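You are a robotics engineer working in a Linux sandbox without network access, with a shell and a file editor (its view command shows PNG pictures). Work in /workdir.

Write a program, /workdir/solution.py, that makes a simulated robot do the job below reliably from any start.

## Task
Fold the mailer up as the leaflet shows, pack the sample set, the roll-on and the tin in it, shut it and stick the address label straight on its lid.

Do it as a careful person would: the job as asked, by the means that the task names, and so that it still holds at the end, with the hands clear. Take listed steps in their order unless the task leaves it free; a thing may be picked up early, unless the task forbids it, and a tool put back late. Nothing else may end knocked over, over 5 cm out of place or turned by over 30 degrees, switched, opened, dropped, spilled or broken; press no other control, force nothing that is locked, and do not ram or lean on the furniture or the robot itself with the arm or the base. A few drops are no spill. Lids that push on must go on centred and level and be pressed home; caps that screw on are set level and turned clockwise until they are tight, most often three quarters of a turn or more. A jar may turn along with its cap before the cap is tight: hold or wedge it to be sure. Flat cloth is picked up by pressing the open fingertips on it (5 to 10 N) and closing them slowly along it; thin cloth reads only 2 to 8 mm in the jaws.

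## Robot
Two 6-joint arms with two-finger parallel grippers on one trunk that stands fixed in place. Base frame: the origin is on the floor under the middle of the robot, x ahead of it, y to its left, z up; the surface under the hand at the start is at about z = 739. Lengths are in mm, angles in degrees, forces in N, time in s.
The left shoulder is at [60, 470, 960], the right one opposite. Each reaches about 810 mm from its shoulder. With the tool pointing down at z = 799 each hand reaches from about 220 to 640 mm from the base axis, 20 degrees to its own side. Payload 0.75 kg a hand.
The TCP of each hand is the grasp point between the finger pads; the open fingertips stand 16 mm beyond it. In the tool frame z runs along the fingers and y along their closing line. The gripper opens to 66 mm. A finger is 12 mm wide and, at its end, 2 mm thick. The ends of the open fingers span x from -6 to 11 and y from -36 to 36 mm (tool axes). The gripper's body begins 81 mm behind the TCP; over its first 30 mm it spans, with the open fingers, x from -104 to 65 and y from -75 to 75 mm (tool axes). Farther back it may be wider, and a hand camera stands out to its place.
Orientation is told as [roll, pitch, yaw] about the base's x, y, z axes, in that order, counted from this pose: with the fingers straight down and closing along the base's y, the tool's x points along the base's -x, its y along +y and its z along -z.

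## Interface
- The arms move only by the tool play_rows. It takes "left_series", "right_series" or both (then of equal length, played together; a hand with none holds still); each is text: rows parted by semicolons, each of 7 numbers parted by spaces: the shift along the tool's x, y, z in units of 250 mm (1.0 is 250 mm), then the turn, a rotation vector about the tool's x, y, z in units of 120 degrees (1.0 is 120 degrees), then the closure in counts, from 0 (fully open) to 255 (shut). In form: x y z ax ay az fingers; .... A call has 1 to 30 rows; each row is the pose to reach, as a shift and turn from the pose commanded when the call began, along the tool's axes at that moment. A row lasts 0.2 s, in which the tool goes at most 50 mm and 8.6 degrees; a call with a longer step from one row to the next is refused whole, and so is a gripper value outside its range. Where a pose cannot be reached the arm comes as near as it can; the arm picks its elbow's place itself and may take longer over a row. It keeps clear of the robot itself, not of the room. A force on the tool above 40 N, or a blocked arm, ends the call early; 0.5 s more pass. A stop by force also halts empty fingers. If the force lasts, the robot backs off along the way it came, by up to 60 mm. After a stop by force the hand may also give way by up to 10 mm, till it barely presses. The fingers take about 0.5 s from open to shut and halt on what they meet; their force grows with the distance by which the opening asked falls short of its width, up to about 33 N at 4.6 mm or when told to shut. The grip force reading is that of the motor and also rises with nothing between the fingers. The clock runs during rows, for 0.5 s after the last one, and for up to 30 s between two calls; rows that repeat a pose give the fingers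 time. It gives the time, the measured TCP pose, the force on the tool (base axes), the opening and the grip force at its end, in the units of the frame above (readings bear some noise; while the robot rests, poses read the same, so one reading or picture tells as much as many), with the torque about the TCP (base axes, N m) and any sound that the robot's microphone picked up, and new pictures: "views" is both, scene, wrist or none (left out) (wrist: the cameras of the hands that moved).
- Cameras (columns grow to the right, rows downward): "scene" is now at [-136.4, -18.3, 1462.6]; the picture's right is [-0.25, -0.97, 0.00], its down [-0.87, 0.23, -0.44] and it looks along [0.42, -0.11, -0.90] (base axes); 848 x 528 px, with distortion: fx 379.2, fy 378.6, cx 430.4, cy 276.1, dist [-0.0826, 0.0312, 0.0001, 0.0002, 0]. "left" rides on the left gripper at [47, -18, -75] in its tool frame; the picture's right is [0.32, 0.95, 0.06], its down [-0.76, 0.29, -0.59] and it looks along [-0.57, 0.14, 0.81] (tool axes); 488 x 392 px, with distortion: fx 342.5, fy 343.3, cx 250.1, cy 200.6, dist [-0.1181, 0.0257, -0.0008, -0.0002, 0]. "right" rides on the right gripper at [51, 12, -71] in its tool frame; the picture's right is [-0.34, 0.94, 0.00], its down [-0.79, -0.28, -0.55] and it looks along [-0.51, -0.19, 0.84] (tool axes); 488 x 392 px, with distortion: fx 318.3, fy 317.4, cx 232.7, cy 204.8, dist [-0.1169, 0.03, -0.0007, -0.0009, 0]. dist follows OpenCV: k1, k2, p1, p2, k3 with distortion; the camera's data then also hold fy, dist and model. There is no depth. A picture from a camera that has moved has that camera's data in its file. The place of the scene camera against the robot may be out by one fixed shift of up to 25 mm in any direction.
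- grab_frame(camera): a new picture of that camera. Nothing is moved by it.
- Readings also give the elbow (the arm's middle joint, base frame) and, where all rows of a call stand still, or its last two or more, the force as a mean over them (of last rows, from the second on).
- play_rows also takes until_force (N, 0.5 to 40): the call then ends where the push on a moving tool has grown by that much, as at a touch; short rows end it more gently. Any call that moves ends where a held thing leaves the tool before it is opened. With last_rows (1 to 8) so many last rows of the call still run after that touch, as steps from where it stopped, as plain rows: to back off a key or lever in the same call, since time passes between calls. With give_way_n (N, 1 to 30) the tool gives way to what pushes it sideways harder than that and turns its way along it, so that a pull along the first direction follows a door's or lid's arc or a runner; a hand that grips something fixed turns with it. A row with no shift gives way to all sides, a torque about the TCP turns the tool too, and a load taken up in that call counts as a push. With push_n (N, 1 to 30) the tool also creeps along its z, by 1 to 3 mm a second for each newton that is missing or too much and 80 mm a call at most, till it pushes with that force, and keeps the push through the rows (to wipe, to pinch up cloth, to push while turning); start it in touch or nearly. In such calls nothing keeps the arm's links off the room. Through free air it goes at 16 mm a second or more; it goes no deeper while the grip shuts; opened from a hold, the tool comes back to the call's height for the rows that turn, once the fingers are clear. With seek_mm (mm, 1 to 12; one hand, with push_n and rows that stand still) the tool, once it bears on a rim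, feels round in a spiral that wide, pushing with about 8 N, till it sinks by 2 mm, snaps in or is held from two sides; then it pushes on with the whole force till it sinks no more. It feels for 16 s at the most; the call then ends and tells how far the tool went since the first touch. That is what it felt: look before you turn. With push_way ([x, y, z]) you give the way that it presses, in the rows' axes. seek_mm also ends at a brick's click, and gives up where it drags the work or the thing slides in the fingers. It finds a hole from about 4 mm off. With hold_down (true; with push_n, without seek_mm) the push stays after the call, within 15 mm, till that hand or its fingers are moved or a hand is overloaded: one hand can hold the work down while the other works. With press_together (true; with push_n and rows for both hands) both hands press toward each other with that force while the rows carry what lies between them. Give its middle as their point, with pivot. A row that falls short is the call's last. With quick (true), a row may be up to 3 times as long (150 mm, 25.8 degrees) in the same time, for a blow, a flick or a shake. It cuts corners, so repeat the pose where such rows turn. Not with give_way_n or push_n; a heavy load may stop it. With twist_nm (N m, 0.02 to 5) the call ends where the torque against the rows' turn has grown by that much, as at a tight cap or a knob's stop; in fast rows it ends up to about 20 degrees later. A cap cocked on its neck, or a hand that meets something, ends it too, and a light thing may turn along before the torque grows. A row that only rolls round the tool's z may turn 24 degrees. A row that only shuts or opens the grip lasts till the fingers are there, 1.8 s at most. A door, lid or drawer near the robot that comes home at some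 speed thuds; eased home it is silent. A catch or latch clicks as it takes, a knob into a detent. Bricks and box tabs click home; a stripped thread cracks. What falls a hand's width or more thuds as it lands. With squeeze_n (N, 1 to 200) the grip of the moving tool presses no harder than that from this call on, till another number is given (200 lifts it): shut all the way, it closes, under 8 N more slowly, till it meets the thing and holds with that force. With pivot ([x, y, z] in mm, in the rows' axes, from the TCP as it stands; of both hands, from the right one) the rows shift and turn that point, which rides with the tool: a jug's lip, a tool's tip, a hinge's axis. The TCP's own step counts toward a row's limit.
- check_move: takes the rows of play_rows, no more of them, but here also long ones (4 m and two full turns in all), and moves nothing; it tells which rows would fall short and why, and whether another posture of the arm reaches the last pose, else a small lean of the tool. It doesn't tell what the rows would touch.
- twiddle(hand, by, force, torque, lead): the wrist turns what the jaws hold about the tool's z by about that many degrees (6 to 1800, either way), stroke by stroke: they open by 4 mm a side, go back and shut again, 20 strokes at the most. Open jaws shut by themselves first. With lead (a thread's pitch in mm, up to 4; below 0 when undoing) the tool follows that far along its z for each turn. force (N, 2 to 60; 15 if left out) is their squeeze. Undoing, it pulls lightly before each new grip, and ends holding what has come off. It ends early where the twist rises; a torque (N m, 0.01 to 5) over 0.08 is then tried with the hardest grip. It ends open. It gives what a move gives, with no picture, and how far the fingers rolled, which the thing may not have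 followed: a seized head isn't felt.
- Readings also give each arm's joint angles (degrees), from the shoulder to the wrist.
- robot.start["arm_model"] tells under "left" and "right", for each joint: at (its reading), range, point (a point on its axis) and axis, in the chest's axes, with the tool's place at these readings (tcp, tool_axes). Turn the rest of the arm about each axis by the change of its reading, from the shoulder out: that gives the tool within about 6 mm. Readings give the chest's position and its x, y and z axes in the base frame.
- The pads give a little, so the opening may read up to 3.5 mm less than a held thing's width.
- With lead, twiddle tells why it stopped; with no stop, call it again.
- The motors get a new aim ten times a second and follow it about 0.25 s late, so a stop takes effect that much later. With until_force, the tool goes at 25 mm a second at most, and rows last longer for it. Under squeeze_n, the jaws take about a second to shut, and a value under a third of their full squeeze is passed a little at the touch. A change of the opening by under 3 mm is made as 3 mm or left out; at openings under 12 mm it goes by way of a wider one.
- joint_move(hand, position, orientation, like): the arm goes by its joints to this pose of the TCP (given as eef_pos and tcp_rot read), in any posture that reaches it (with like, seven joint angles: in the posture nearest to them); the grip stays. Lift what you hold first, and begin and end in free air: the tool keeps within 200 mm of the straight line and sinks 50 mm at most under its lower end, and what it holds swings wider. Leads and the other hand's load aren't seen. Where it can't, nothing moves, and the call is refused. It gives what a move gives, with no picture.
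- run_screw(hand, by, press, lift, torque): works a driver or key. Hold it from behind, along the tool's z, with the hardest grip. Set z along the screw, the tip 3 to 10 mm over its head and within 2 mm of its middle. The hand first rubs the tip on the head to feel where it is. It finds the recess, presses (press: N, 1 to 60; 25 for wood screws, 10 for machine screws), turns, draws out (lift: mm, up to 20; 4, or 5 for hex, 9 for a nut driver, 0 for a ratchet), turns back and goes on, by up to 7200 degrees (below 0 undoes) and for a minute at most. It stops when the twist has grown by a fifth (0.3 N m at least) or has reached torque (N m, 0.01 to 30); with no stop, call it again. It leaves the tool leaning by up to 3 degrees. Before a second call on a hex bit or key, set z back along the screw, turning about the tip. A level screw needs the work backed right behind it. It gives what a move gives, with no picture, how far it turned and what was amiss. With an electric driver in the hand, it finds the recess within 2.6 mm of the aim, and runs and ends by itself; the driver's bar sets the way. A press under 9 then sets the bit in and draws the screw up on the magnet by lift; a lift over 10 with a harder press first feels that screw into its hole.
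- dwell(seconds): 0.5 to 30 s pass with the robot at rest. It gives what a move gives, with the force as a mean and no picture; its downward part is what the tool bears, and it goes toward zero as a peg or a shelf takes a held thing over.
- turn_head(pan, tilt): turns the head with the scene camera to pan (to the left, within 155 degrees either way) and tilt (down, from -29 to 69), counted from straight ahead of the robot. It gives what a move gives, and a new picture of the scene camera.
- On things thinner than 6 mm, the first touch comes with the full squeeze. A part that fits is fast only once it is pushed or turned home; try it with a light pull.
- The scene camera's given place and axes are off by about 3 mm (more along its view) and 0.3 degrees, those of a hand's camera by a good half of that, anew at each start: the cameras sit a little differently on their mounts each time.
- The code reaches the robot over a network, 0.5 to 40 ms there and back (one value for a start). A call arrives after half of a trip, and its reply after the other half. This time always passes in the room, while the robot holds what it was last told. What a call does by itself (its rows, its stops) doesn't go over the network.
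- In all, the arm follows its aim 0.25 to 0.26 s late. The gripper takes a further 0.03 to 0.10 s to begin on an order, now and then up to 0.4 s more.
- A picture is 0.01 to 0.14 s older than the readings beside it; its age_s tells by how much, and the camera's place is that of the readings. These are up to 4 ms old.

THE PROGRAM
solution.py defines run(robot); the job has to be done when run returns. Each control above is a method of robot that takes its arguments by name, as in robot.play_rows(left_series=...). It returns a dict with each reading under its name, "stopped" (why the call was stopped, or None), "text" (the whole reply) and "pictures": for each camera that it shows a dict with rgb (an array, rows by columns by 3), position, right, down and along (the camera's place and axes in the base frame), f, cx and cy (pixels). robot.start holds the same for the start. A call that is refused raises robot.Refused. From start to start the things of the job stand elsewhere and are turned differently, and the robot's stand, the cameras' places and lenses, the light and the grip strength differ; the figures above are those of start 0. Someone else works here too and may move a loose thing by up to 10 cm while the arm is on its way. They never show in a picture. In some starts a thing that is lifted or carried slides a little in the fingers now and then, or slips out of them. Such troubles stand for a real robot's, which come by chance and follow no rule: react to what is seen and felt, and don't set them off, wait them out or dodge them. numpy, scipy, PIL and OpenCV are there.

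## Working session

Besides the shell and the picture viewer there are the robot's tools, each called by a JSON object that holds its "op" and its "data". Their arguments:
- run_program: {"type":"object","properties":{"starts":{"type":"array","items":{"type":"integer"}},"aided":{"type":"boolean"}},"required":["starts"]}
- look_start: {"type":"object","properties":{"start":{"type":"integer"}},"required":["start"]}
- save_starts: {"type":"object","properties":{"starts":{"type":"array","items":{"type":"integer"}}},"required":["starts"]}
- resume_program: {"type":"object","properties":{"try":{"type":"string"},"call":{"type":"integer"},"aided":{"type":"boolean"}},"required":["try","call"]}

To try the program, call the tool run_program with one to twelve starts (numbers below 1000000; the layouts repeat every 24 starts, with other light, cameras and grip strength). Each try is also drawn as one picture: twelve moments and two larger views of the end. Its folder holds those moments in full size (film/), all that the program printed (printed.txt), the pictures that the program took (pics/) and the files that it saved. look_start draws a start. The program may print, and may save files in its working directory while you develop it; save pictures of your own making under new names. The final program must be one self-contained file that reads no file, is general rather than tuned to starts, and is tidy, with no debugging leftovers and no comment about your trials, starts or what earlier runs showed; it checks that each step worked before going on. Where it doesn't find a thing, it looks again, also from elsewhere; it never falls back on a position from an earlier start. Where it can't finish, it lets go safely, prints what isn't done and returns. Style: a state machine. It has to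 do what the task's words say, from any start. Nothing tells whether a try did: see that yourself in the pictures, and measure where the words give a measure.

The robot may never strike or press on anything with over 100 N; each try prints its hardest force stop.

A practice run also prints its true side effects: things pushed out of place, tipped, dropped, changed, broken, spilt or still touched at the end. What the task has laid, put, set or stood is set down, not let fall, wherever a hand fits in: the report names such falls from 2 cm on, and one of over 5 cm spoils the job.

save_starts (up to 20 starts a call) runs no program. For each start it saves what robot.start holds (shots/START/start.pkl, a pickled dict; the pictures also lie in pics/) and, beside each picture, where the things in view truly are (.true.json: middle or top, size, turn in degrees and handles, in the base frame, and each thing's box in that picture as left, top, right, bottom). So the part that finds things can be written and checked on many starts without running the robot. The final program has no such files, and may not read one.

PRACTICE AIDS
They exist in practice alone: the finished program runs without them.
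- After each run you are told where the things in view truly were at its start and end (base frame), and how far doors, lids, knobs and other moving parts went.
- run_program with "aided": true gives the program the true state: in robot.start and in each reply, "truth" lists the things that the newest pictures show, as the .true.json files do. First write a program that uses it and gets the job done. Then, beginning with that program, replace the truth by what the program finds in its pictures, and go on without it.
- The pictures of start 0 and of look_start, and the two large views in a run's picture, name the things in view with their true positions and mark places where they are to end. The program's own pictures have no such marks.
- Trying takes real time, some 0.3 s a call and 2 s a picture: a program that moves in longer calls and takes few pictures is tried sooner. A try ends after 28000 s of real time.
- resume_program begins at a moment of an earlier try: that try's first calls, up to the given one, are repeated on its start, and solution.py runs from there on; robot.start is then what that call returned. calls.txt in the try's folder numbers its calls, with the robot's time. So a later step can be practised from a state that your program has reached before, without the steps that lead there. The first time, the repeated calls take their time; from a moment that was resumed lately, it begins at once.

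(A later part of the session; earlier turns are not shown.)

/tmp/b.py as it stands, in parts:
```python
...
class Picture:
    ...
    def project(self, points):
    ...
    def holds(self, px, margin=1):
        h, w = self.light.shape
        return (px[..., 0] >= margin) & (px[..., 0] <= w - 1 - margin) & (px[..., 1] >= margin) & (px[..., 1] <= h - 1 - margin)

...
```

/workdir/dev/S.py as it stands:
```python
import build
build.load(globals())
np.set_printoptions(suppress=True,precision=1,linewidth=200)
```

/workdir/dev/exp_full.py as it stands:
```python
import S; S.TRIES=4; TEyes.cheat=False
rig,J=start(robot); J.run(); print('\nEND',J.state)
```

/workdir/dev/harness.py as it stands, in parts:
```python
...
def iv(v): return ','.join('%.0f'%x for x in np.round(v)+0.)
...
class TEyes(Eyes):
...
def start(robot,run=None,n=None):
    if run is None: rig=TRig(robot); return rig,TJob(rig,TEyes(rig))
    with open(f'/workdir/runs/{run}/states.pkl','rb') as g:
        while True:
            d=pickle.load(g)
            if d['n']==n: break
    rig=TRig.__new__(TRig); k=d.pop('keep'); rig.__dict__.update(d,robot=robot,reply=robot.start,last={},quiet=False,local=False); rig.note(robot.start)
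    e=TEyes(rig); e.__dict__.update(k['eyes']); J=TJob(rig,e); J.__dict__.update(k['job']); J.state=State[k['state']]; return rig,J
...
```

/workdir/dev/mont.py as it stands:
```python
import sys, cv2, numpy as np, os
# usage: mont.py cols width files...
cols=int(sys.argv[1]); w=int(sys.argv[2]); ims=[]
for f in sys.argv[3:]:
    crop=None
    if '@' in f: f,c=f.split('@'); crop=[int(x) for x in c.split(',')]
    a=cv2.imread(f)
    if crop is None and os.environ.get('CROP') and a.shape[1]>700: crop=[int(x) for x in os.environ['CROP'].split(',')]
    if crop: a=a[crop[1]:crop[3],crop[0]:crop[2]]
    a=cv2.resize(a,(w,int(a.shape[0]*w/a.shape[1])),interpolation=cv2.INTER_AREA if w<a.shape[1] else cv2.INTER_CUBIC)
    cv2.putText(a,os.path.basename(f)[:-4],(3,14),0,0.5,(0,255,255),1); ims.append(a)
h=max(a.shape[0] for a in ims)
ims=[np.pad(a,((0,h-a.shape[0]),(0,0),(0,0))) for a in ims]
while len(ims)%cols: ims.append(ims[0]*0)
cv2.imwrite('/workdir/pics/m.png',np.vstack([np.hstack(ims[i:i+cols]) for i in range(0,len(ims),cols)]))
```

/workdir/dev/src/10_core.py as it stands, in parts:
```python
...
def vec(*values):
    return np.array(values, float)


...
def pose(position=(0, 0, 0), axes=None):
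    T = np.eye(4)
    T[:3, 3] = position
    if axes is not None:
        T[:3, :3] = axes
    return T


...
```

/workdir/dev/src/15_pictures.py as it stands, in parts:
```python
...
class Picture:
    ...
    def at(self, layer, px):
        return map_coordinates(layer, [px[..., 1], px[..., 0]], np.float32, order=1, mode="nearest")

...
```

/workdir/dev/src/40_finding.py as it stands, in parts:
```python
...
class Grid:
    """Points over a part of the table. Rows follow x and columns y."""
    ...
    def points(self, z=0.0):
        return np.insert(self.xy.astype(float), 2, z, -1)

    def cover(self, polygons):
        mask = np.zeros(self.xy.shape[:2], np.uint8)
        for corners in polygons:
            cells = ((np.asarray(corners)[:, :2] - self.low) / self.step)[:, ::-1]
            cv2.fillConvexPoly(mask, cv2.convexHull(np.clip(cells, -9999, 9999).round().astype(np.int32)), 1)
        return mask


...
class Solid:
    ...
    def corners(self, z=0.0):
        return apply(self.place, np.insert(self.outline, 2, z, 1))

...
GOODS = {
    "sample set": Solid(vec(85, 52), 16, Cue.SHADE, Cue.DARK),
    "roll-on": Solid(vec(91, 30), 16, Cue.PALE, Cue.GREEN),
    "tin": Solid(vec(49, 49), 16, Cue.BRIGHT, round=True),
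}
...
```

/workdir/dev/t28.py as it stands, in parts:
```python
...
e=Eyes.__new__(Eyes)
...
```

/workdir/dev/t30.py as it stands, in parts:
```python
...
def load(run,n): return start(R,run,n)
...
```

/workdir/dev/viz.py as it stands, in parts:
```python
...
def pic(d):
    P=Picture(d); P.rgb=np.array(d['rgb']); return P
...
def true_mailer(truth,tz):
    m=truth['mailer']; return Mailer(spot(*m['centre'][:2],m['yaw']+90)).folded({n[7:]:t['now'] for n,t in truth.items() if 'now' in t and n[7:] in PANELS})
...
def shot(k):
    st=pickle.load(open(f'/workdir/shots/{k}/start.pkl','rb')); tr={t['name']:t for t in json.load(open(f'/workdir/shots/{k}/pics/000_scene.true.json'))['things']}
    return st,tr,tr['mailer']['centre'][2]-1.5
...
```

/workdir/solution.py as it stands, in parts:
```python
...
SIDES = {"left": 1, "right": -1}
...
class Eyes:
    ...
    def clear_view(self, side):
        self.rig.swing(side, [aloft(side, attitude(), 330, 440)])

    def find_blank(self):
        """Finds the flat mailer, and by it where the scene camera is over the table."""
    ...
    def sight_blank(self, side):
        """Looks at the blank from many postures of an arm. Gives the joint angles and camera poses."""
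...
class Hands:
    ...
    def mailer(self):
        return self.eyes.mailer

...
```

View /workdir/pics/m.png

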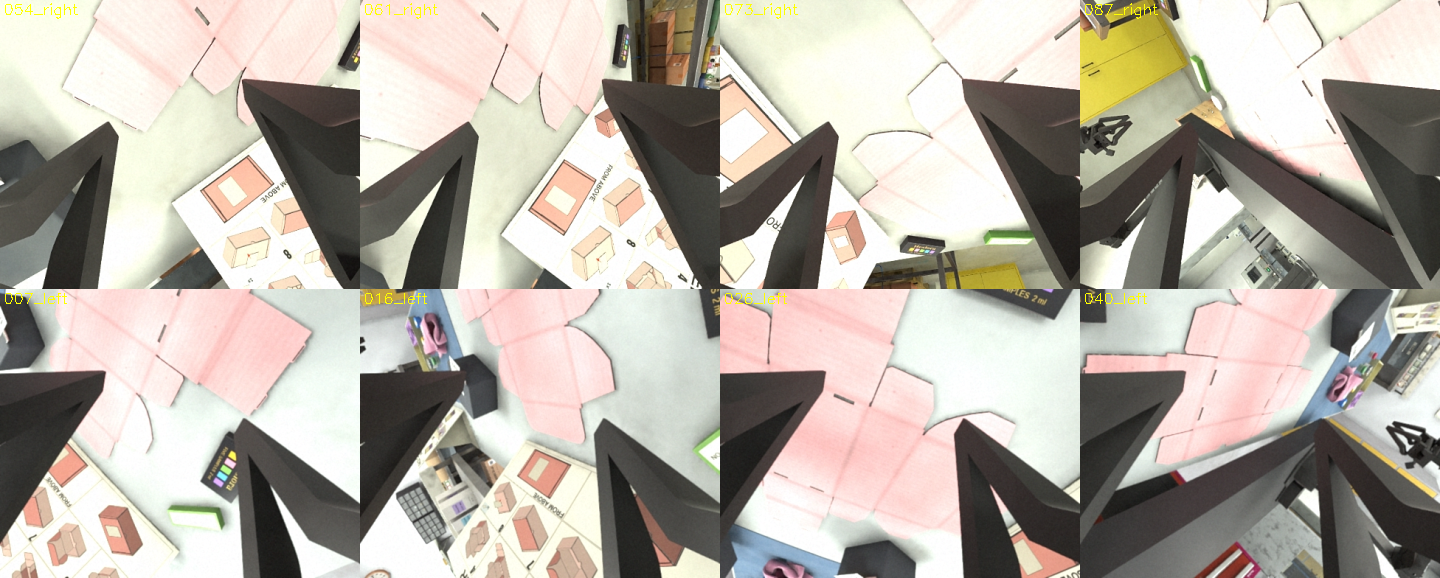

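{"op": "save_starts", "data": {"starts": [101,102,200,201,202,203,204,205,206,207,208,209,210,211,212,213,214,215,216,217]}}

```text
shots/101: start.pkl, pics/000_scene.true.json, pics/000_right.true.json, pics/000_left.true.json
shots/102: start.pkl, pics/000_scene.true.json, pics/000_right.true.json, pics/000_left.true.json
shots/200: start.pkl, pics/000_scene.true.json, pics/000_right.true.json, pics/000_left.true.json
shots/201: start.pkl, pics/000_scene.true.json, pics/000_right.true.json, pics/000_left.true.json
shots/202: start.pkl, pics/000_scene.true.json, pics/000_right.true.json, pics/000_left.true.json
shots/203: start.pkl, pics/000_scene.true.json, pics/000_right.true.json, pics/000_left.true.json
shots/204: start.pkl, pics/000_scene.true.json, pics/000_right.true.json, pics/000_left.true.json
shots/205: start.pkl, pics/000_scene.true.json, pics/000_right.true.json, pics/000_left.true.json
shots/206: start.pkl, pics/000_scene.true.json, pics/000_right.true.json, pics/000_left.true.json
shots/207: start.pkl, pics/000_scene.true.json, pics/000_right.true.json, pics/000_left.true.json
shots/208: start.pkl, pics/000_scene.true.json, pics/000_right.true.json, pics/000_left.true.json
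shots/209: start.pkl, pics/000_scene.true.json, pics/000_right.true.json, pics/000_left.true.json
shots/210: start.pkl, pics/000_scene.true.json, pics/000_right.true.json, pics/000_left.true.json
shots/211: start.pkl, pics/000_scene.true.json, pics/000_right.true.json, pics/000_left.true.json
shots/212: start.pkl, pics/000_scene.true.json, pics/000_right.true.json, pics/000_left.true.json
shots/213: start.pkl, pics/000_scene.true.json, pics/000_right.true.json, pics/000_left.true.json
shots/214: start.pkl, pics/000_scene.true.json, pics/000_right.true.json, pics/000_left.true.json
shots/215: start.pkl, pics/000_scene.true.json, pics/000_right.true.json, pics/000_left.true.json
shots/216: start.pkl, pics/000_scene.true.json, pics/000_right.true.json, pics/000_left.true.json
shots/217: start.pkl, pics/000_scene.true.json, pics/000_right.true.json, pics/000_left.true.json
```

```bash
df -h /workdir | tail -1; du -sh /workdir/shots/0 /workdir/runs
```

```text
/dev/vda        252G   18G   64G  22% /
3.5M	/workdir/shots/0
16G	/workdir/runs
```

{"op": "save_starts", "data": {"starts": [218,219,220,221,222,223,224,225,226,227,228,229,230,231,232,233,234,235,236,237]}}

```text
shots/218: start.pkl, pics/000_scene.true.json, pics/000_right.true.json, pics/000_left.true.json
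shots/219: start.pkl, pics/000_scene.true.json, pics/000_right.true.json, pics/000_left.true.json
shots/220: start.pkl, pics/000_scene.true.json, pics/000_right.true.json, pics/000_left.true.json
shots/221: start.pkl, pics/000_scene.true.json, pics/000_right.true.json, pics/000_left.true.json
shots/222: start.pkl, pics/000_scene.true.json, pics/000_right.true.json, pics/000_left.true.json
shots/223: start.pkl, pics/000_scene.true.json, pics/000_right.true.json, pics/000_left.true.json
shots/224: start.pkl, pics/000_scene.true.json, pics/000_right.true.json, pics/000_left.true.json
shots/225: start.pkl, pics/000_scene.true.json, pics/000_right.true.json, pics/000_left.true.json
shots/226: start.pkl, pics/000_scene.true.json, pics/000_right.true.json, pics/000_left.true.json
shots/227: start.pkl, pics/000_scene.true.json, pics/000_right.true.json, pics/000_left.true.json
shots/228: start.pkl, pics/000_scene.true.json, pics/000_right.true.json, pics/000_left.true.json
shots/229: start.pkl, pics/000_scene.true.json, pics/000_right.true.json, pics/000_left.true.json
shots/230: start.pkl, pics/000_scene.true.json, pics/000_right.true.json, pics/000_left.true.json
shots/231: start.pkl, pics/000_scene.true.json, pics/000_right.true.json, pics/000_left.true.json
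shots/232: start.pkl, pics/000_scene.true.json, pics/000_right.true.json, pics/000_left.true.json
shots/233: start.pkl, pics/000_scene.true.json, pics/000_right.true.json, pics/000_left.true.json
shots/234: start.pkl, pics/000_scene.true.json, pics/000_right.true.json, pics/000_left.true.json
shots/235: start.pkl, pics/000_scene.true.json, pics/000_right.true.json, pics/000_left.true.json
shots/236: start.pkl, pics/000_scene.true.json, pics/000_right.true.json, pics/000_left.true.json
shots/237: start.pkl, pics/000_scene.true.json, pics/000_right.true.json, pics/000_left.true.json
```

{"op": "save_starts", "data": {"starts": [238,239,240,241,242,243,244,245,246,247,248,249,250,251,252,253,254,255,256,257]}}

```text
shots/238: start.pkl, pics/000_scene.true.json, pics/000_right.true.json, pics/000_left.true.json
shots/239: start.pkl, pics/000_scene.true.json, pics/000_right.true.json, pics/000_left.true.json
shots/240: start.pkl, pics/000_scene.true.json, pics/000_right.true.json, pics/000_left.true.json
shots/241: start.pkl, pics/000_scene.true.json, pics/000_right.true.json, pics/000_left.true.json
shots/242: start.pkl, pics/000_scene.true.json, pics/000_right.true.json, pics/000_left.true.json
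shots/243: start.pkl, pics/000_scene.true.json, pics/000_right.true.json, pics/000_left.true.json
shots/244: start.pkl, pics/000_scene.true.json, pics/000_right.true.json, pics/000_left.true.json
shots/245: start.pkl, pics/000_scene.true.json, pics/000_right.true.json, pics/000_left.true.json
shots/246: start.pkl, pics/000_scene.true.json, pics/000_right.true.json, pics/000_left.true.json
shots/247: start.pkl, pics/000_scene.true.json, pics/000_right.true.json, pics/000_left.true.json
shots/248: start.pkl, pics/000_scene.true.json, pics/000_right.true.json, pics/000_left.true.json
shots/249: start.pkl, pics/000_scene.true.json, pics/000_right.true.json, pics/000_left.true.json
shots/250: start.pkl, pics/000_scene.true.json, pics/000_right.true.json, pics/000_left.true.json
shots/251: start.pkl, pics/000_scene.true.json, pics/000_right.true.json, pics/000_left.true.json
shots/252: start.pkl, pics/000_scene.true.json, pics/000_right.true.json, pics/000_left.true.json
shots/253: start.pkl, pics/000_scene.true.json, pics/000_right.true.json, pics/000_left.true.json
shots/254: start.pkl, pics/000_scene.true.json, pics/000_right.true.json, pics/000_left.true.json
shots/255: start.pkl, pics/000_scene.true.json, pics/000_right.true.json, pics/000_left.true.json
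shots/256: start.pkl, pics/000_scene.true.json, pics/000_right.true.json, pics/000_left.true.json
shots/257: start.pkl, pics/000_scene.true.json, pics/000_right.true.json, pics/000_left.true.json
```

{"op": "save_starts", "data": {"starts": [258,259,260,261,262,263,264,265,266,267,268,269,270,271,272,273,274,275,276,277]}}

```text
shots/258: start.pkl, pics/000_scene.true.json, pics/000_right.true.json, pics/000_left.true.json
shots/259: start.pkl, pics/000_scene.true.json, pics/000_right.true.json, pics/000_left.true.json
shots/260: start.pkl, pics/000_scene.true.json, pics/000_right.true.json, pics/000_left.true.json
shots/261: start.pkl, pics/000_scene.true.json, pics/000_right.true.json, pics/000_left.true.json
shots/262: start.pkl, pics/000_scene.true.json, pics/000_right.true.json, pics/000_left.true.json
shots/263: start.pkl, pics/000_scene.true.json, pics/000_right.true.json, pics/000_left.true.json
shots/264: start.pkl, pics/000_scene.true.json, pics/000_right.true.json, pics/000_left.true.json
shots/265: start.pkl, pics/000_scene.true.json, pics/000_right.true.json, pics/000_left.true.json
shots/266: start.pkl, pics/000_scene.true.json, pics/000_right.true.json, pics/000_left.true.json
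shots/267: start.pkl, pics/000_scene.true.json, pics/000_right.true.json, pics/000_left.true.json
shots/268: start.pkl, pics/000_scene.true.json, pics/000_right.true.json, pics/000_left.true.json
shots/269: start.pkl, pics/000_scene.true.json, pics/000_right.true.json, pics/000_left.true.json
shots/270: start.pkl, pics/000_scene.true.json, pics/000_right.true.json, pics/000_left.true.json
shots/271: start.pkl, pics/000_scene.true.json, pics/000_right.true.json, pics/000_left.true.json
shots/272: start.pkl, pics/000_scene.true.json, pics/000_right.true.json, pics/000_left.true.json
shots/273: start.pkl, pics/000_scene.true.json, pics/000_right.true.json, pics/000_left.true.json
shots/274: start.pkl, pics/000_scene.true.json, pics/000_right.true.json, pics/000_left.true.json
shots/275: start.pkl, pics/000_scene.true.json, pics/000_right.true.json, pics/000_left.true.json
shots/276: start.pkl, pics/000_scene.true.json, pics/000_right.true.json, pics/000_left.true.json
shots/277: start.pkl, pics/000_scene.true.json, pics/000_right.true.json, pics/000_left.true.json
```

{"op": "save_starts", "data": {"starts": [278,279,280,281,282,283,284,285,286,287,288,289,290,291,292,293,294,295,296,297]}}

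```text
shots/278: start.pkl, pics/000_scene.true.json, pics/000_right.true.json, pics/000_left.true.json
shots/279: start.pkl, pics/000_scene.true.json, pics/000_right.true.json, pics/000_left.true.json
shots/280: start.pkl, pics/000_scene.true.json, pics/000_right.true.json, pics/000_left.true.json
shots/281: start.pkl, pics/000_scene.true.json, pics/000_right.true.json, pics/000_left.true.json
shots/282: start.pkl, pics/000_scene.true.json, pics/000_right.true.json, pics/000_left.true.json
shots/283: start.pkl, pics/000_scene.true.json, pics/000_right.true.json, pics/000_left.true.json
shots/284: start.pkl, pics/000_scene.true.json, pics/000_right.true.json, pics/000_left.true.json
shots/285: start.pkl, pics/000_scene.true.json, pics/000_right.true.json, pics/000_left.true.json
shots/286: start.pkl, pics/000_scene.true.json, pics/000_right.true.json, pics/000_left.true.json
shots/287: start.pkl, pics/000_scene.true.json, pics/000_right.true.json, pics/000_left.true.json
shots/288: start.pkl, pics/000_scene.true.json, pics/000_right.true.json, pics/000_left.true.json
shots/289: start.pkl, pics/000_scene.true.json, pics/000_right.true.json, pics/000_left.true.json
shots/290: start.pkl, pics/000_scene.true.json, pics/000_right.true.json, pics/000_left.true.json
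shots/291: start.pkl, pics/000_scene.true.json, pics/000_right.true.json, pics/000_left.true.json
shots/292: start.pkl, pics/000_scene.true.json, pics/000_right.true.json, pics/000_left.true.json
shots/293: start.pkl, pics/000_scene.true.json, pics/000_right.true.json, pics/000_left.true.json
shots/294: start.pkl, pics/000_scene.true.json, pics/000_right.true.json, pics/000_left.true.json
shots/295: start.pkl, pics/000_scene.true.json, pics/000_right.true.json, pics/000_left.true.json
shots/296: start.pkl, pics/000_scene.true.json, pics/000_right.true.json, pics/000_left.true.json
shots/297: start.pkl, pics/000_scene.true.json, pics/000_right.true.json, pics/000_left.true.json
```

{"op": "save_starts", "data": {"starts": [298,299,300,301,302,303,304,305,306,307,308,309,310,311,312,313,314,315,316,317]}}

```text
shots/298: start.pkl, pics/000_scene.true.json, pics/000_right.true.json, pics/000_left.true.json
shots/299: start.pkl, pics/000_scene.true.json, pics/000_right.true.json, pics/000_left.true.json
shots/300: start.pkl, pics/000_scene.true.json, pics/000_right.true.json, pics/000_left.true.json
shots/301: start.pkl, pics/000_scene.true.json, pics/000_right.true.json, pics/000_left.true.json
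shots/302: start.pkl, pics/000_scene.true.json, pics/000_right.true.json, pics/000_left.true.json
shots/303: start.pkl, pics/000_scene.true.json, pics/000_right.true.json, pics/000_left.true.json
shots/304: start.pkl, pics/000_scene.true.json, pics/000_right.true.json, pics/000_left.true.json
shots/305: start.pkl, pics/000_scene.true.json, pics/000_right.true.json, pics/000_left.true.json
shots/306: start.pkl, pics/000_scene.true.json, pics/000_right.true.json, pics/000_left.true.json
shots/307: start.pkl, pics/000_scene.true.json, pics/000_right.true.json, pics/000_left.true.json
shots/308: start.pkl, pics/000_scene.true.json, pics/000_right.true.json, pics/000_left.true.json
shots/309: start.pkl, pics/000_scene.true.json, pics/000_right.true.json, pics/000_left.true.json
shots/310: start.pkl, pics/000_scene.true.json, pics/000_right.true.json, pics/000_left.true.json
shots/311: start.pkl, pics/000_scene.true.json, pics/000_right.true.json, pics/000_left.true.json
shots/312: start.pkl, pics/000_scene.true.json, pics/000_right.true.json, pics/000_left.true.json
shots/313: start.pkl, pics/000_scene.true.json, pics/000_right.true.json, pics/000_left.true.json
shots/314: start.pkl, pics/000_scene.true.json, pics/000_right.true.json, pics/000_left.true.json
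shots/315: start.pkl, pics/000_scene.true.json, pics/000_right.true.json, pics/000_left.true.json
shots/316: start.pkl, pics/000_scene.true.json, pics/000_right.true.json, pics/000_left.true.json
shots/317: start.pkl, pics/000_scene.true.json, pics/000_right.true.json, pics/000_left.true.json
```

```bash
cd /workdir/dev; cat > t63.py <<'E'
# exposure survey: card and table colour per camera in the start pictures
from harness import *
import viz,os
out={}
for k in sorted(map(int,os.listdir('../shots'))):
    st,tr,tz=viz.shot(k); M=viz.true_mailer(tr,tz); g=Grid((100,-500),(700,400),6); pts=g.points()[cv2.erode(g.cover(M.corners()),np.ones((9,9)))>0]; o={}
    assert all(abs(tr[n]['tilt'])<3 for n in GOODS if n in tr),k
    for cam in ('scene','left','right'):
        P=viz.pic(st['pictures'][cam]); P.T=pose((0,0,-tz))@P.T; px=P.project(pts); px=px[P.holds(px,3)]; px=px[P.at(P.blocked,px)==0].round().astype(int)
        o[cam]=(np.median(P.rgb[px[:,1],px[:,0]],0) if len(px)>60 else vec(0,0,0), np.percentile(P.rgb[...,1],80), np.mean(P.rgb.max(2)>250), P.rgb.mean())
    out[k]=o
pickle.dump(out,open('expo.pkl','wb'))
ks=sorted(out,key=lambda k:-out[k]['scene'][0][1])
for k in ks[:26]+ks[60:62]+ks[-8:]: print(k,k%24,*('%s card %s p80 %.0f clip %.2f mean %.0f|'%(c[0],iv(v[0]),*v[1:]) for c,v in out[k].items()))
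print(len(ks))
E
python3 t63.py
```

```text
291 3 s card 255,225,223 p80 212 clip 0.10 mean 128| l card 255,206,219 p80 213 clip 0.16 mean 160| r card 244,182,206 p80 199 clip 0.00 mean 145|
225 9 s card 252,209,226 p80 191 clip 0.04 mean 131| l card 231,167,194 p80 169 clip 0.00 mean 129| r card 241,200,214 p80 198 clip 0.00 mean 136|
17 17 s card 251,204,196 p80 187 clip 0.05 mean 116| l card 248,183,184 p80 210 clip 0.05 mean 148| r card 255,214,235 p80 237 clip 0.39 mean 173|
257 17 s card 254,199,206 p80 192 clip 0.04 mean 121| l card 219,144,158 p80 159 clip 0.00 mean 124| r card 246,193,204 p80 201 clip 0.11 mean 148|
283 19 s card 249,198,209 p80 177 clip 0.05 mean 127| l card 247,170,188 p80 189 clip 0.10 mean 131| r card 255,193,213 p80 197 clip 0.26 mean 147|
294 6 s card 253,198,181 p80 151 clip 0.03 mean 108| l card 180,134,143 p80 174 clip 0.01 mean 121| r card 241,182,187 p80 188 clip 0.05 mean 142|
16 16 s card 253,194,198 p80 201 clip 0.07 mean 135| l card 252,176,170 p80 229 clip 0.18 mean 163| r card 232,179,176 p80 192 clip 0.00 mean 145|
244 4 s card 255,194,210 p80 159 clip 0.05 mean 119| l card 253,175,190 p80 191 clip 0.09 mean 131| r card 254,187,182 p80 198 clip 0.16 mean 144|
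226 10 s card 248,192,206 p80 168 clip 0.01 mean 115| l card 247,177,171 p80 185 clip 0.03 mean 135| r card 255,206,205 p80 210 clip 0.18 mean 148|
290 2 s card 238,192,193 p80 178 clip 0.01 mean 121| l card 216,181,197 p80 188 clip 0.00 mean 137| r card 238,198,220 p80 206 clip 0.07 mean 162|
312 0 s card 250,192,201 p80 176 clip 0.04 mean 123| l card 0,0,0 p80 166 clip 0.00 mean 121| r card 187,153,164 p80 169 clip 0.00 mean 121|
208 16 s card 249,191,189 p80 175 clip 0.02 mean 122| l card 246,181,177 p80 181 clip 0.04 mean 140| r card 254,190,177 p80 193 clip 0.28 mean 144|
302 14 s card 254,191,195 p80 149 clip 0.05 mean 105| l card 0,0,0 p80 147 clip 0.00 mean 114| r card 207,155,157 p80 154 clip 0.00 mean 111|
205 13 s card 254,189,192 p80 190 clip 0.07 mean 139| l card 0,0,0 p80 180 clip 0.00 mean 128| r card 238,159,153 p80 181 clip 0.01 mean 140|
240 0 s card 232,189,190 p80 179 clip 0.01 mean 125| l card 240,175,175 p80 205 clip 0.09 mean 155| r card 217,169,170 p80 175 clip 0.01 mean 135|
246 6 s card 229,189,194 p80 178 clip 0.00 mean 116| l card 235,164,181 p80 184 clip 0.01 mean 147| r card 240,173,190 p80 181 clip 0.03 mean 131|
286 22 s card 234,189,189 p80 163 clip 0.00 mean 117| l card 213,148,151 p80 165 clip 0.00 mean 126| r card 255,199,194 p80 205 clip 0.34 mean 155|
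235 19 s card 241,188,199 p80 176 clip 0.04 mean 124| l card 209,180,182 p80 179 clip 0.00 mean 130| r card 255,240,244 p80 245 clip 0.38 mean 172|
279 15 s card 238,188,195 p80 198 clip 0.01 mean 136| l card 203,159,168 p80 188 clip 0.00 mean 142| r card 254,199,201 p80 216 clip 0.23 mean 155|
282 18 s card 244,188,196 p80 167 clip 0.00 mean 113| l card 242,189,192 p80 189 clip 0.03 mean 138| r card 233,179,168 p80 187 clip 0.00 mean 130|
297 9 s card 246,187,192 p80 180 clip 0.02 mean 119| l card 228,150,155 p80 156 clip 0.00 mean 124| r card 241,158,166 p80 160 clip 0.00 mean 121|
224 8 s card 244,186,200 p80 180 clip 0.05 mean 131| l card 217,172,168 p80 188 clip 0.04 mean 137| r card 237,180,181 p80 187 clip 0.10 mean 149|
233 17 s card 254,186,201 p80 175 clip 0.08 mean 123| l card 173,118,142 p80 152 clip 0.00 mean 113| r card 193,142,154 p80 160 clip 0.00 mean 118|
221 5 s card 234,185,202 p80 176 clip 0.00 mean 116| l card 203,155,163 p80 189 clip 0.00 mean 129| r card 221,184,197 p80 186 clip 0.00 mean 147|
287 23 s card 232,184,178 p80 201 clip 0.02 mean 128| l card 0,0,0 p80 255 clip 0.57 mean 194| r card 248,200,193 p80 209 clip 0.17 mean 156|
6 6 s card 224,183,171 p80 172 clip 0.00 mean 114| l card 180,145,158 p80 173 clip 0.00 mean 119| r card 213,179,185 p80 187 clip 0.01 mean 131|
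278 14 s card 229,169,185 p80 158 clip 0.01 mean 111| l card 208,144,168 p80 159 clip 0.01 mean 125| r card 220,167,176 p80 167 clip 0.00 mean 130|
296 8 s card 204,169,199 p80 151 clip 0.00 mean 105| l card 209,174,187 p80 172 clip 0.00 mean 121| r card 212,168,190 p80 171 clip 0.00 mean 131|
209 17 s card 187,131,137 p80 147 clip 0.01 mean 101| l card 142,112,113 p80 147 clip 0.00 mean 104| r card 139,104,100 p80 116 clip 0.00 mean 91|
12 12 s card 186,130,151 p80 135 clip 0.00 mean 99| l card 173,125,145 p80 141 clip 0.00 mean 110| r card 163,131,150 p80 135 clip 0.00 mean 101|
298 10 s card 157,130,149 p80 141 clip 0.00 mean 95| l card 204,147,157 p80 175 clip 0.00 mean 140| r card 205,167,170 p80 183 clip 0.05 mean 143|
18 18 s card 180,128,132 p80 124 clip 0.00 mean 91| l card 167,132,139 p80 134 clip 0.00 mean 100| r card 180,134,128 p80 140 clip 0.00 mean 101|
211 19 s card 170,125,117 p80 142 clip 0.00 mean 95| l card 213,154,147 p80 191 clip 0.02 mean 136| r card 190,126,129 p80 158 clip 0.00 mean 121|
292 4 s card 172,125,116 p80 130 clip 0.00 mean 82| l card 185,137,133 p80 150 clip 0.00 mean 113| r card 210,150,147 p80 155 clip 0.00 mean 129|
268 4 s card 168,123,137 p80 142 clip 0.00 mean 96| l card 169,127,138 p80 175 clip 0.01 mean 123| r card 179,139,137 p80 177 clip 0.00 mean 124|
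253 13 s card 180,121,143 p80 130 clip 0.00 mean 99| l card 197,141,144 p80 151 clip 0.01 mean 120| r card 213,145,162 p80 160 clip 0.01 mean 127|
156
```

```bash
cd /workdir/dev; cat > t64.py <<'E'
from harness import *
import glob
out=pickle.load(open('expo.pkl','rb'))
L=sorted(((v[2],k,c) for k,o in out.items() for c,v in o.items() if c!='scene'),reverse=True)
for cl,k,c in L[:22]: print(k,c[0],'card %s p80 %.0f clip %.2f mean %.0f'%(iv(out[k][c][0]),*out[k][c][1:]),end=' ; ')
print()
for k in (101,102): print(k,*('%s card %s p80 %.0f clip %.2f mean %.0f|'%(c[0],iv(v[0]),*v[1:]) for c,v in out[k].items()))
for r in sorted(glob.glob('../runs/0[678]*'))[::-1]:
    if r[8:11] not in('080','078','068'): continue
    o=[]
    for c in ('left','right'):
        fs=sorted(glob.glob(r+'/pics/*_%s.png'%c))[:12]; o.append(np.mean([np.mean(cv2.imread(f).max(2)>250) for f in fs]))
    if max(o)>.05: print(r[8:],np.round(o,2),end='; ')
E
python3 t64.py
```

```text
307 l card 255,235,235 p80 255 clip 0.58 mean 185 ; 287 l card 0,0,0 p80 255 clip 0.57 mean 194 ; 101 r card 255,229,221 p80 254 clip 0.52 mean 184 ; 102 l card 255,232,229 p80 254 clip 0.48 mean 193 ; 17 r card 255,214,235 p80 237 clip 0.39 mean 173 ; 235 r card 255,240,244 p80 245 clip 0.38 mean 172 ; 286 r card 255,199,194 p80 205 clip 0.34 mean 155 ; 269 r card 254,195,205 p80 212 clip 0.30 mean 162 ; 208 r card 254,190,177 p80 193 clip 0.28 mean 144 ; 283 r card 255,193,213 p80 197 clip 0.26 mean 147 ; 279 r card 254,199,201 p80 216 clip 0.23 mean 155 ; 231 r card 249,182,214 p80 191 clip 0.22 mean 163 ; 217 r card 245,180,196 p80 205 clip 0.22 mean 160 ; 307 r card 252,177,199 p80 181 clip 0.22 mean 146 ; 293 l card 254,180,185 p80 224 clip 0.19 mean 165 ; 226 r card 255,206,205 p80 210 clip 0.18 mean 148 ; 16 l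 card 252,176,170 p80 229 clip 0.18 mean 163 ; 4 r card 246,182,196 p80 208 clip 0.18 mean 157 ; 206 r card 254,191,211 p80 202 clip 0.17 mean 154 ; 287 r card 248,200,193 p80 209 clip 0.17 mean 156 ; 239 r card 246,173,197 p80 198 clip 0.17 mean 163 ; 244 r card 254,187,182 p80 198 clip 0.16 mean 144 ; 
101 s card 232,170,165 p80 167 clip 0.04 mean 117| l card 237,177,187 p80 200 clip 0.12 mean 154| r card 255,229,221 p80 254 clip 0.52 mean 184|
102 s card 211,159,147 p80 159 clip 0.00 mean 107| l card 255,232,229 p80 254 clip 0.48 mean 193| r card 239,173,168 p80 186 clip 0.00 mean 136|
080_start105 [0.1 0. ]; 080_start102 [0.4 0. ]; 080_start101 [0.1 0.5]; 080_start100 [0.1 0.1]; 078_start84 [0.  0.1]; 068_start23 [0.  0.1]; 068_start22 [0.  0.1]; 068_start19 [0.1 0. ]; 068_start17 [0.2 0.3]; 068_start16 [0.2 0. ]; 
```

```bash
cd /workdir/dev; cat > t65.py <<'E'
import cv2,numpy as np
np.set_printoptions(linewidth=220)
for f in ('../runs/080_start101/pics/073_right.png','../runs/080_start102/pics/026_left.png','../shots/307/pics/000_left.png','../shots/235/pics/000_right.png'):
    a=cv2.imread(f)[...,::-1]
    for c in range(3): print((np.bincount(a[...,c].ravel(),minlength=256)[238:]/a[...,0].size*1000).round().astype(int))
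a=cv2.imread('../runs/080_start101/pics/073_right.png')[...,::-1]
print(a[130,235:275:2].T); print(a[160:200:2,230].T)
E
python3 t65.py; python3 mont.py 3 480 ../shots/307/pics/000_left.png ../shots/287/pics/000_left.png ../shots/235/pics/000_right.png ../shots/291/pics/000_scene.png@170,60,690,460 ../shots/102/pics/000_left.png ../runs/080_start101/pics/073_right.png; cat t25.py | head -40; grep -l "find_solid\|fit_held_label" t*.py | tr '\n' ' '
```

```text
[  5   6   7   8   9   9   8   7   6   5   5   6  10  19  37  60  81 319]
[  5   5   6   7   9  10  12  13  14  14  13  14  17  24  37  54  69 242]
[13 14 14 15 16 17 18 19 21 22 21 21 20 21 22 25 26 75]
[ 10  11  12  12  12  12  12  12  12  12  11  13  15  23  35  51  65 238]
[ 6  6  6  6  8  8  8  9  9 10 11 12 13 17 19 23 26 83]
[10 11 11 13 13 13 13 13 12 12 12 11 11 11 11 11 11 32]
[  1   1   1   1   1   1   1   1   1   2   2   3   6  15  34  66  99 366]
[  4   4   4   4   4   5   5   4   4   5   5   5   7  14  30  57  86 276]
[  5   5   6   6   7   7   8   8   9   8   8   9  12  18  31  52  73 215]
[  1   1   1   1   1   2   3   2   2   2   2   2   2   2   4  15  74 280]
[  7   7   8   9   9   9   9   9   9   8   7   7   6   6   6   8  33 108]
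[  6   7   7   7   7   8   8   9  10   9   9   9   9   9  10  14  39 107]
[[255 254 255 255 253 255 255 255 248 235 255 255 251 255 254 255 254 255 251 253]
 [255 255 255 255 253 255 255 255 246 229 255 255 252 254 255 255 255 255 250 254]
 [247 244 247 253 244 248 246 242 225 209 247 253 255 255 255 255 255 255 250 253]]
[[255 254 255 254 253 255 252 245 241  92 255 255 255 254 252 255 254 252 255 254]
 [255 254 255 254 255 254 254 245 240  86 255 255 255 253 251 255 254 252 255 252]
 [245 240 241 237 242 244 240 224 220  69 255 253 255 253 251 253 250 248 254 250]]
# tracker evaluation: t25.py glob [only-loose]
from viz import *
from harness import short,iv
import sys,time
sup=[];tt=[];n=0
for run in sorted(sum((glob.glob('../runs/'+g) for g in sys.argv[1].split(',')),[])):
  try: O=observations(run[8:])
  except IndexError: continue
  for o in O:
    if not o['true'] or o['true'][0][2,2]<.99 or o['true'][0][2,3]>8 or len(sys.argv)>2 and not eval(sys.argv[2]): continue
    Ps,prior,T,o=load_obs(o); t=time.time(); f=track_mailer(prior,Ps,o['loose']); M=f.shape; tt.append(time.time()-t); sup.append(f.support); d=inverse(T.place)@M.place
    bad=['%s %.0f>%.0f(%.0f)'%(short(n),prior.folds[n],M.folds[n],T.folds[n]) for n in {*o['loose'],'front wall','back wall','lid'} if n in o['fresh'] and abs(M.folds[n]-T.folds[n])>4]
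    if bad or np.abs(d[:2,3]).max()>2.6 or abs(heading(d[:3,0]))>1.5 or f.support<.45: print(run[9:].replace('_start','/'),o['n'],o['by'],iv([*d[:2,3],heading(d[:3,0])]),'s%.2f'%f.support,*bad,flush=True)
print(len(sup),'support',np.percentile(sup,(0,5,50)).round(2),'time',np.percentile(tt,(50,100)).round(1))
t28.py t62.py 
```

View /workdir/pics/m.png

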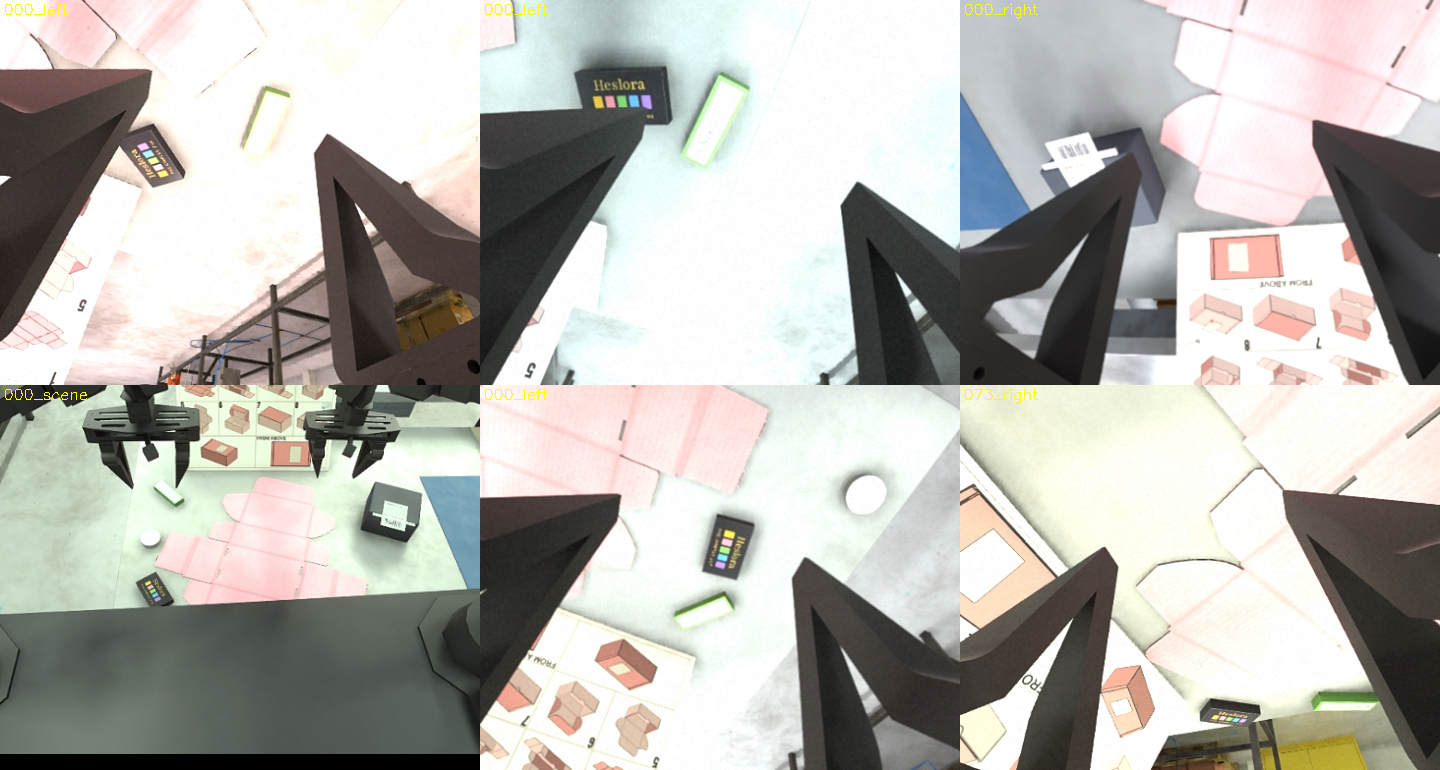

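```bash
cd /workdir/dev; cp exp.py exp_full.py; cat > exp.py <<'E'
import S; TEyes.cheat=False
rig,J=start(robot); rig.quiet=True; e=J.eyes
for side in SIDES: e.clear_view(side)
e.find_blank()
pickle.dump(dict(arms=rig.arms,place=e.mailer.place,scene=e.scene),open('cal_in.pkl','wb'))
for side in SIDES: e.sight_blank(side)
E
cp loader.py ../solution.py; cat loader.py; cat t28.py
```

```text
import sys, traceback, shutil
sys.path.insert(0,'/workdir/dev')
def run(robot):
    env={'robot':robot}
    out=open('out.txt','w',buffering=1); old=sys.stdout; sys.stdout=out
    src=open('/workdir/dev/exp.py').read(); open('exp.py','w').write(src)
    import build; open('built.py','w').write(build.text())
    try: exec(compile('from harness import *\n'+src,'exp','exec'),env)
    except Exception: traceback.print_exc(file=out)
    try: env["rig"].call("grab_frame",camera="scene")
    except Exception: pass
    sys.stdout=old; out.close()
from viz import *
from harness import showp,iv
P=K('058_start4','552'); d=P.d; t=d['truth']['address label']; print(t)
pinch=d['arms']['right']['pose']@pose((0,0,FINGERTIP),attitude(-90,90,180).T); print(pinch.round(2))
ims=[]
for off in ((0,0,0),(5,-5,8),(-6,6,-10),(0,8,15)):
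    p=pinch@spot(*off); f=fit_held_label(LABEL,p,P); print(off,f.values.round(1),round(f.support,2),iv(f.shape.place[:3,3]),heading(f.shape.place[:3,1])-90, iv(apply(d['W'],t['centre'])-(0,0,d['tz'])))
ims.append(draw(P,[f.shape],sc=1.5))
P=K('058_start4','564'); print('absent',fit_held_label(LABEL,pinch,P).support)
e=Eyes.__new__(Eyes)
for n in ('564','565','536','539','088'):
    P=K('058_start4',n); d=P.d; t=d['truth']['address label']; c=apply(d['W'],t['centre'])-(0,0,d['tz'])
    L=replace(LABEL,place=spot(c[0]+5,c[1]-4,t['yaw']+90),height=72 if n[:2]=='56' else 75.5); g=e.search_near(L,P,30); print(n,iv(c),t['yaw']+90,g and (g.place[:2,3].round(1),round(heading(g.place[:3,0]),1),g.size.round(1),fit_solid(g,P).support))
    if g and n in('536','564'): ims.append(draw(P,[g],sc=1))
sheet(ims,3)
```

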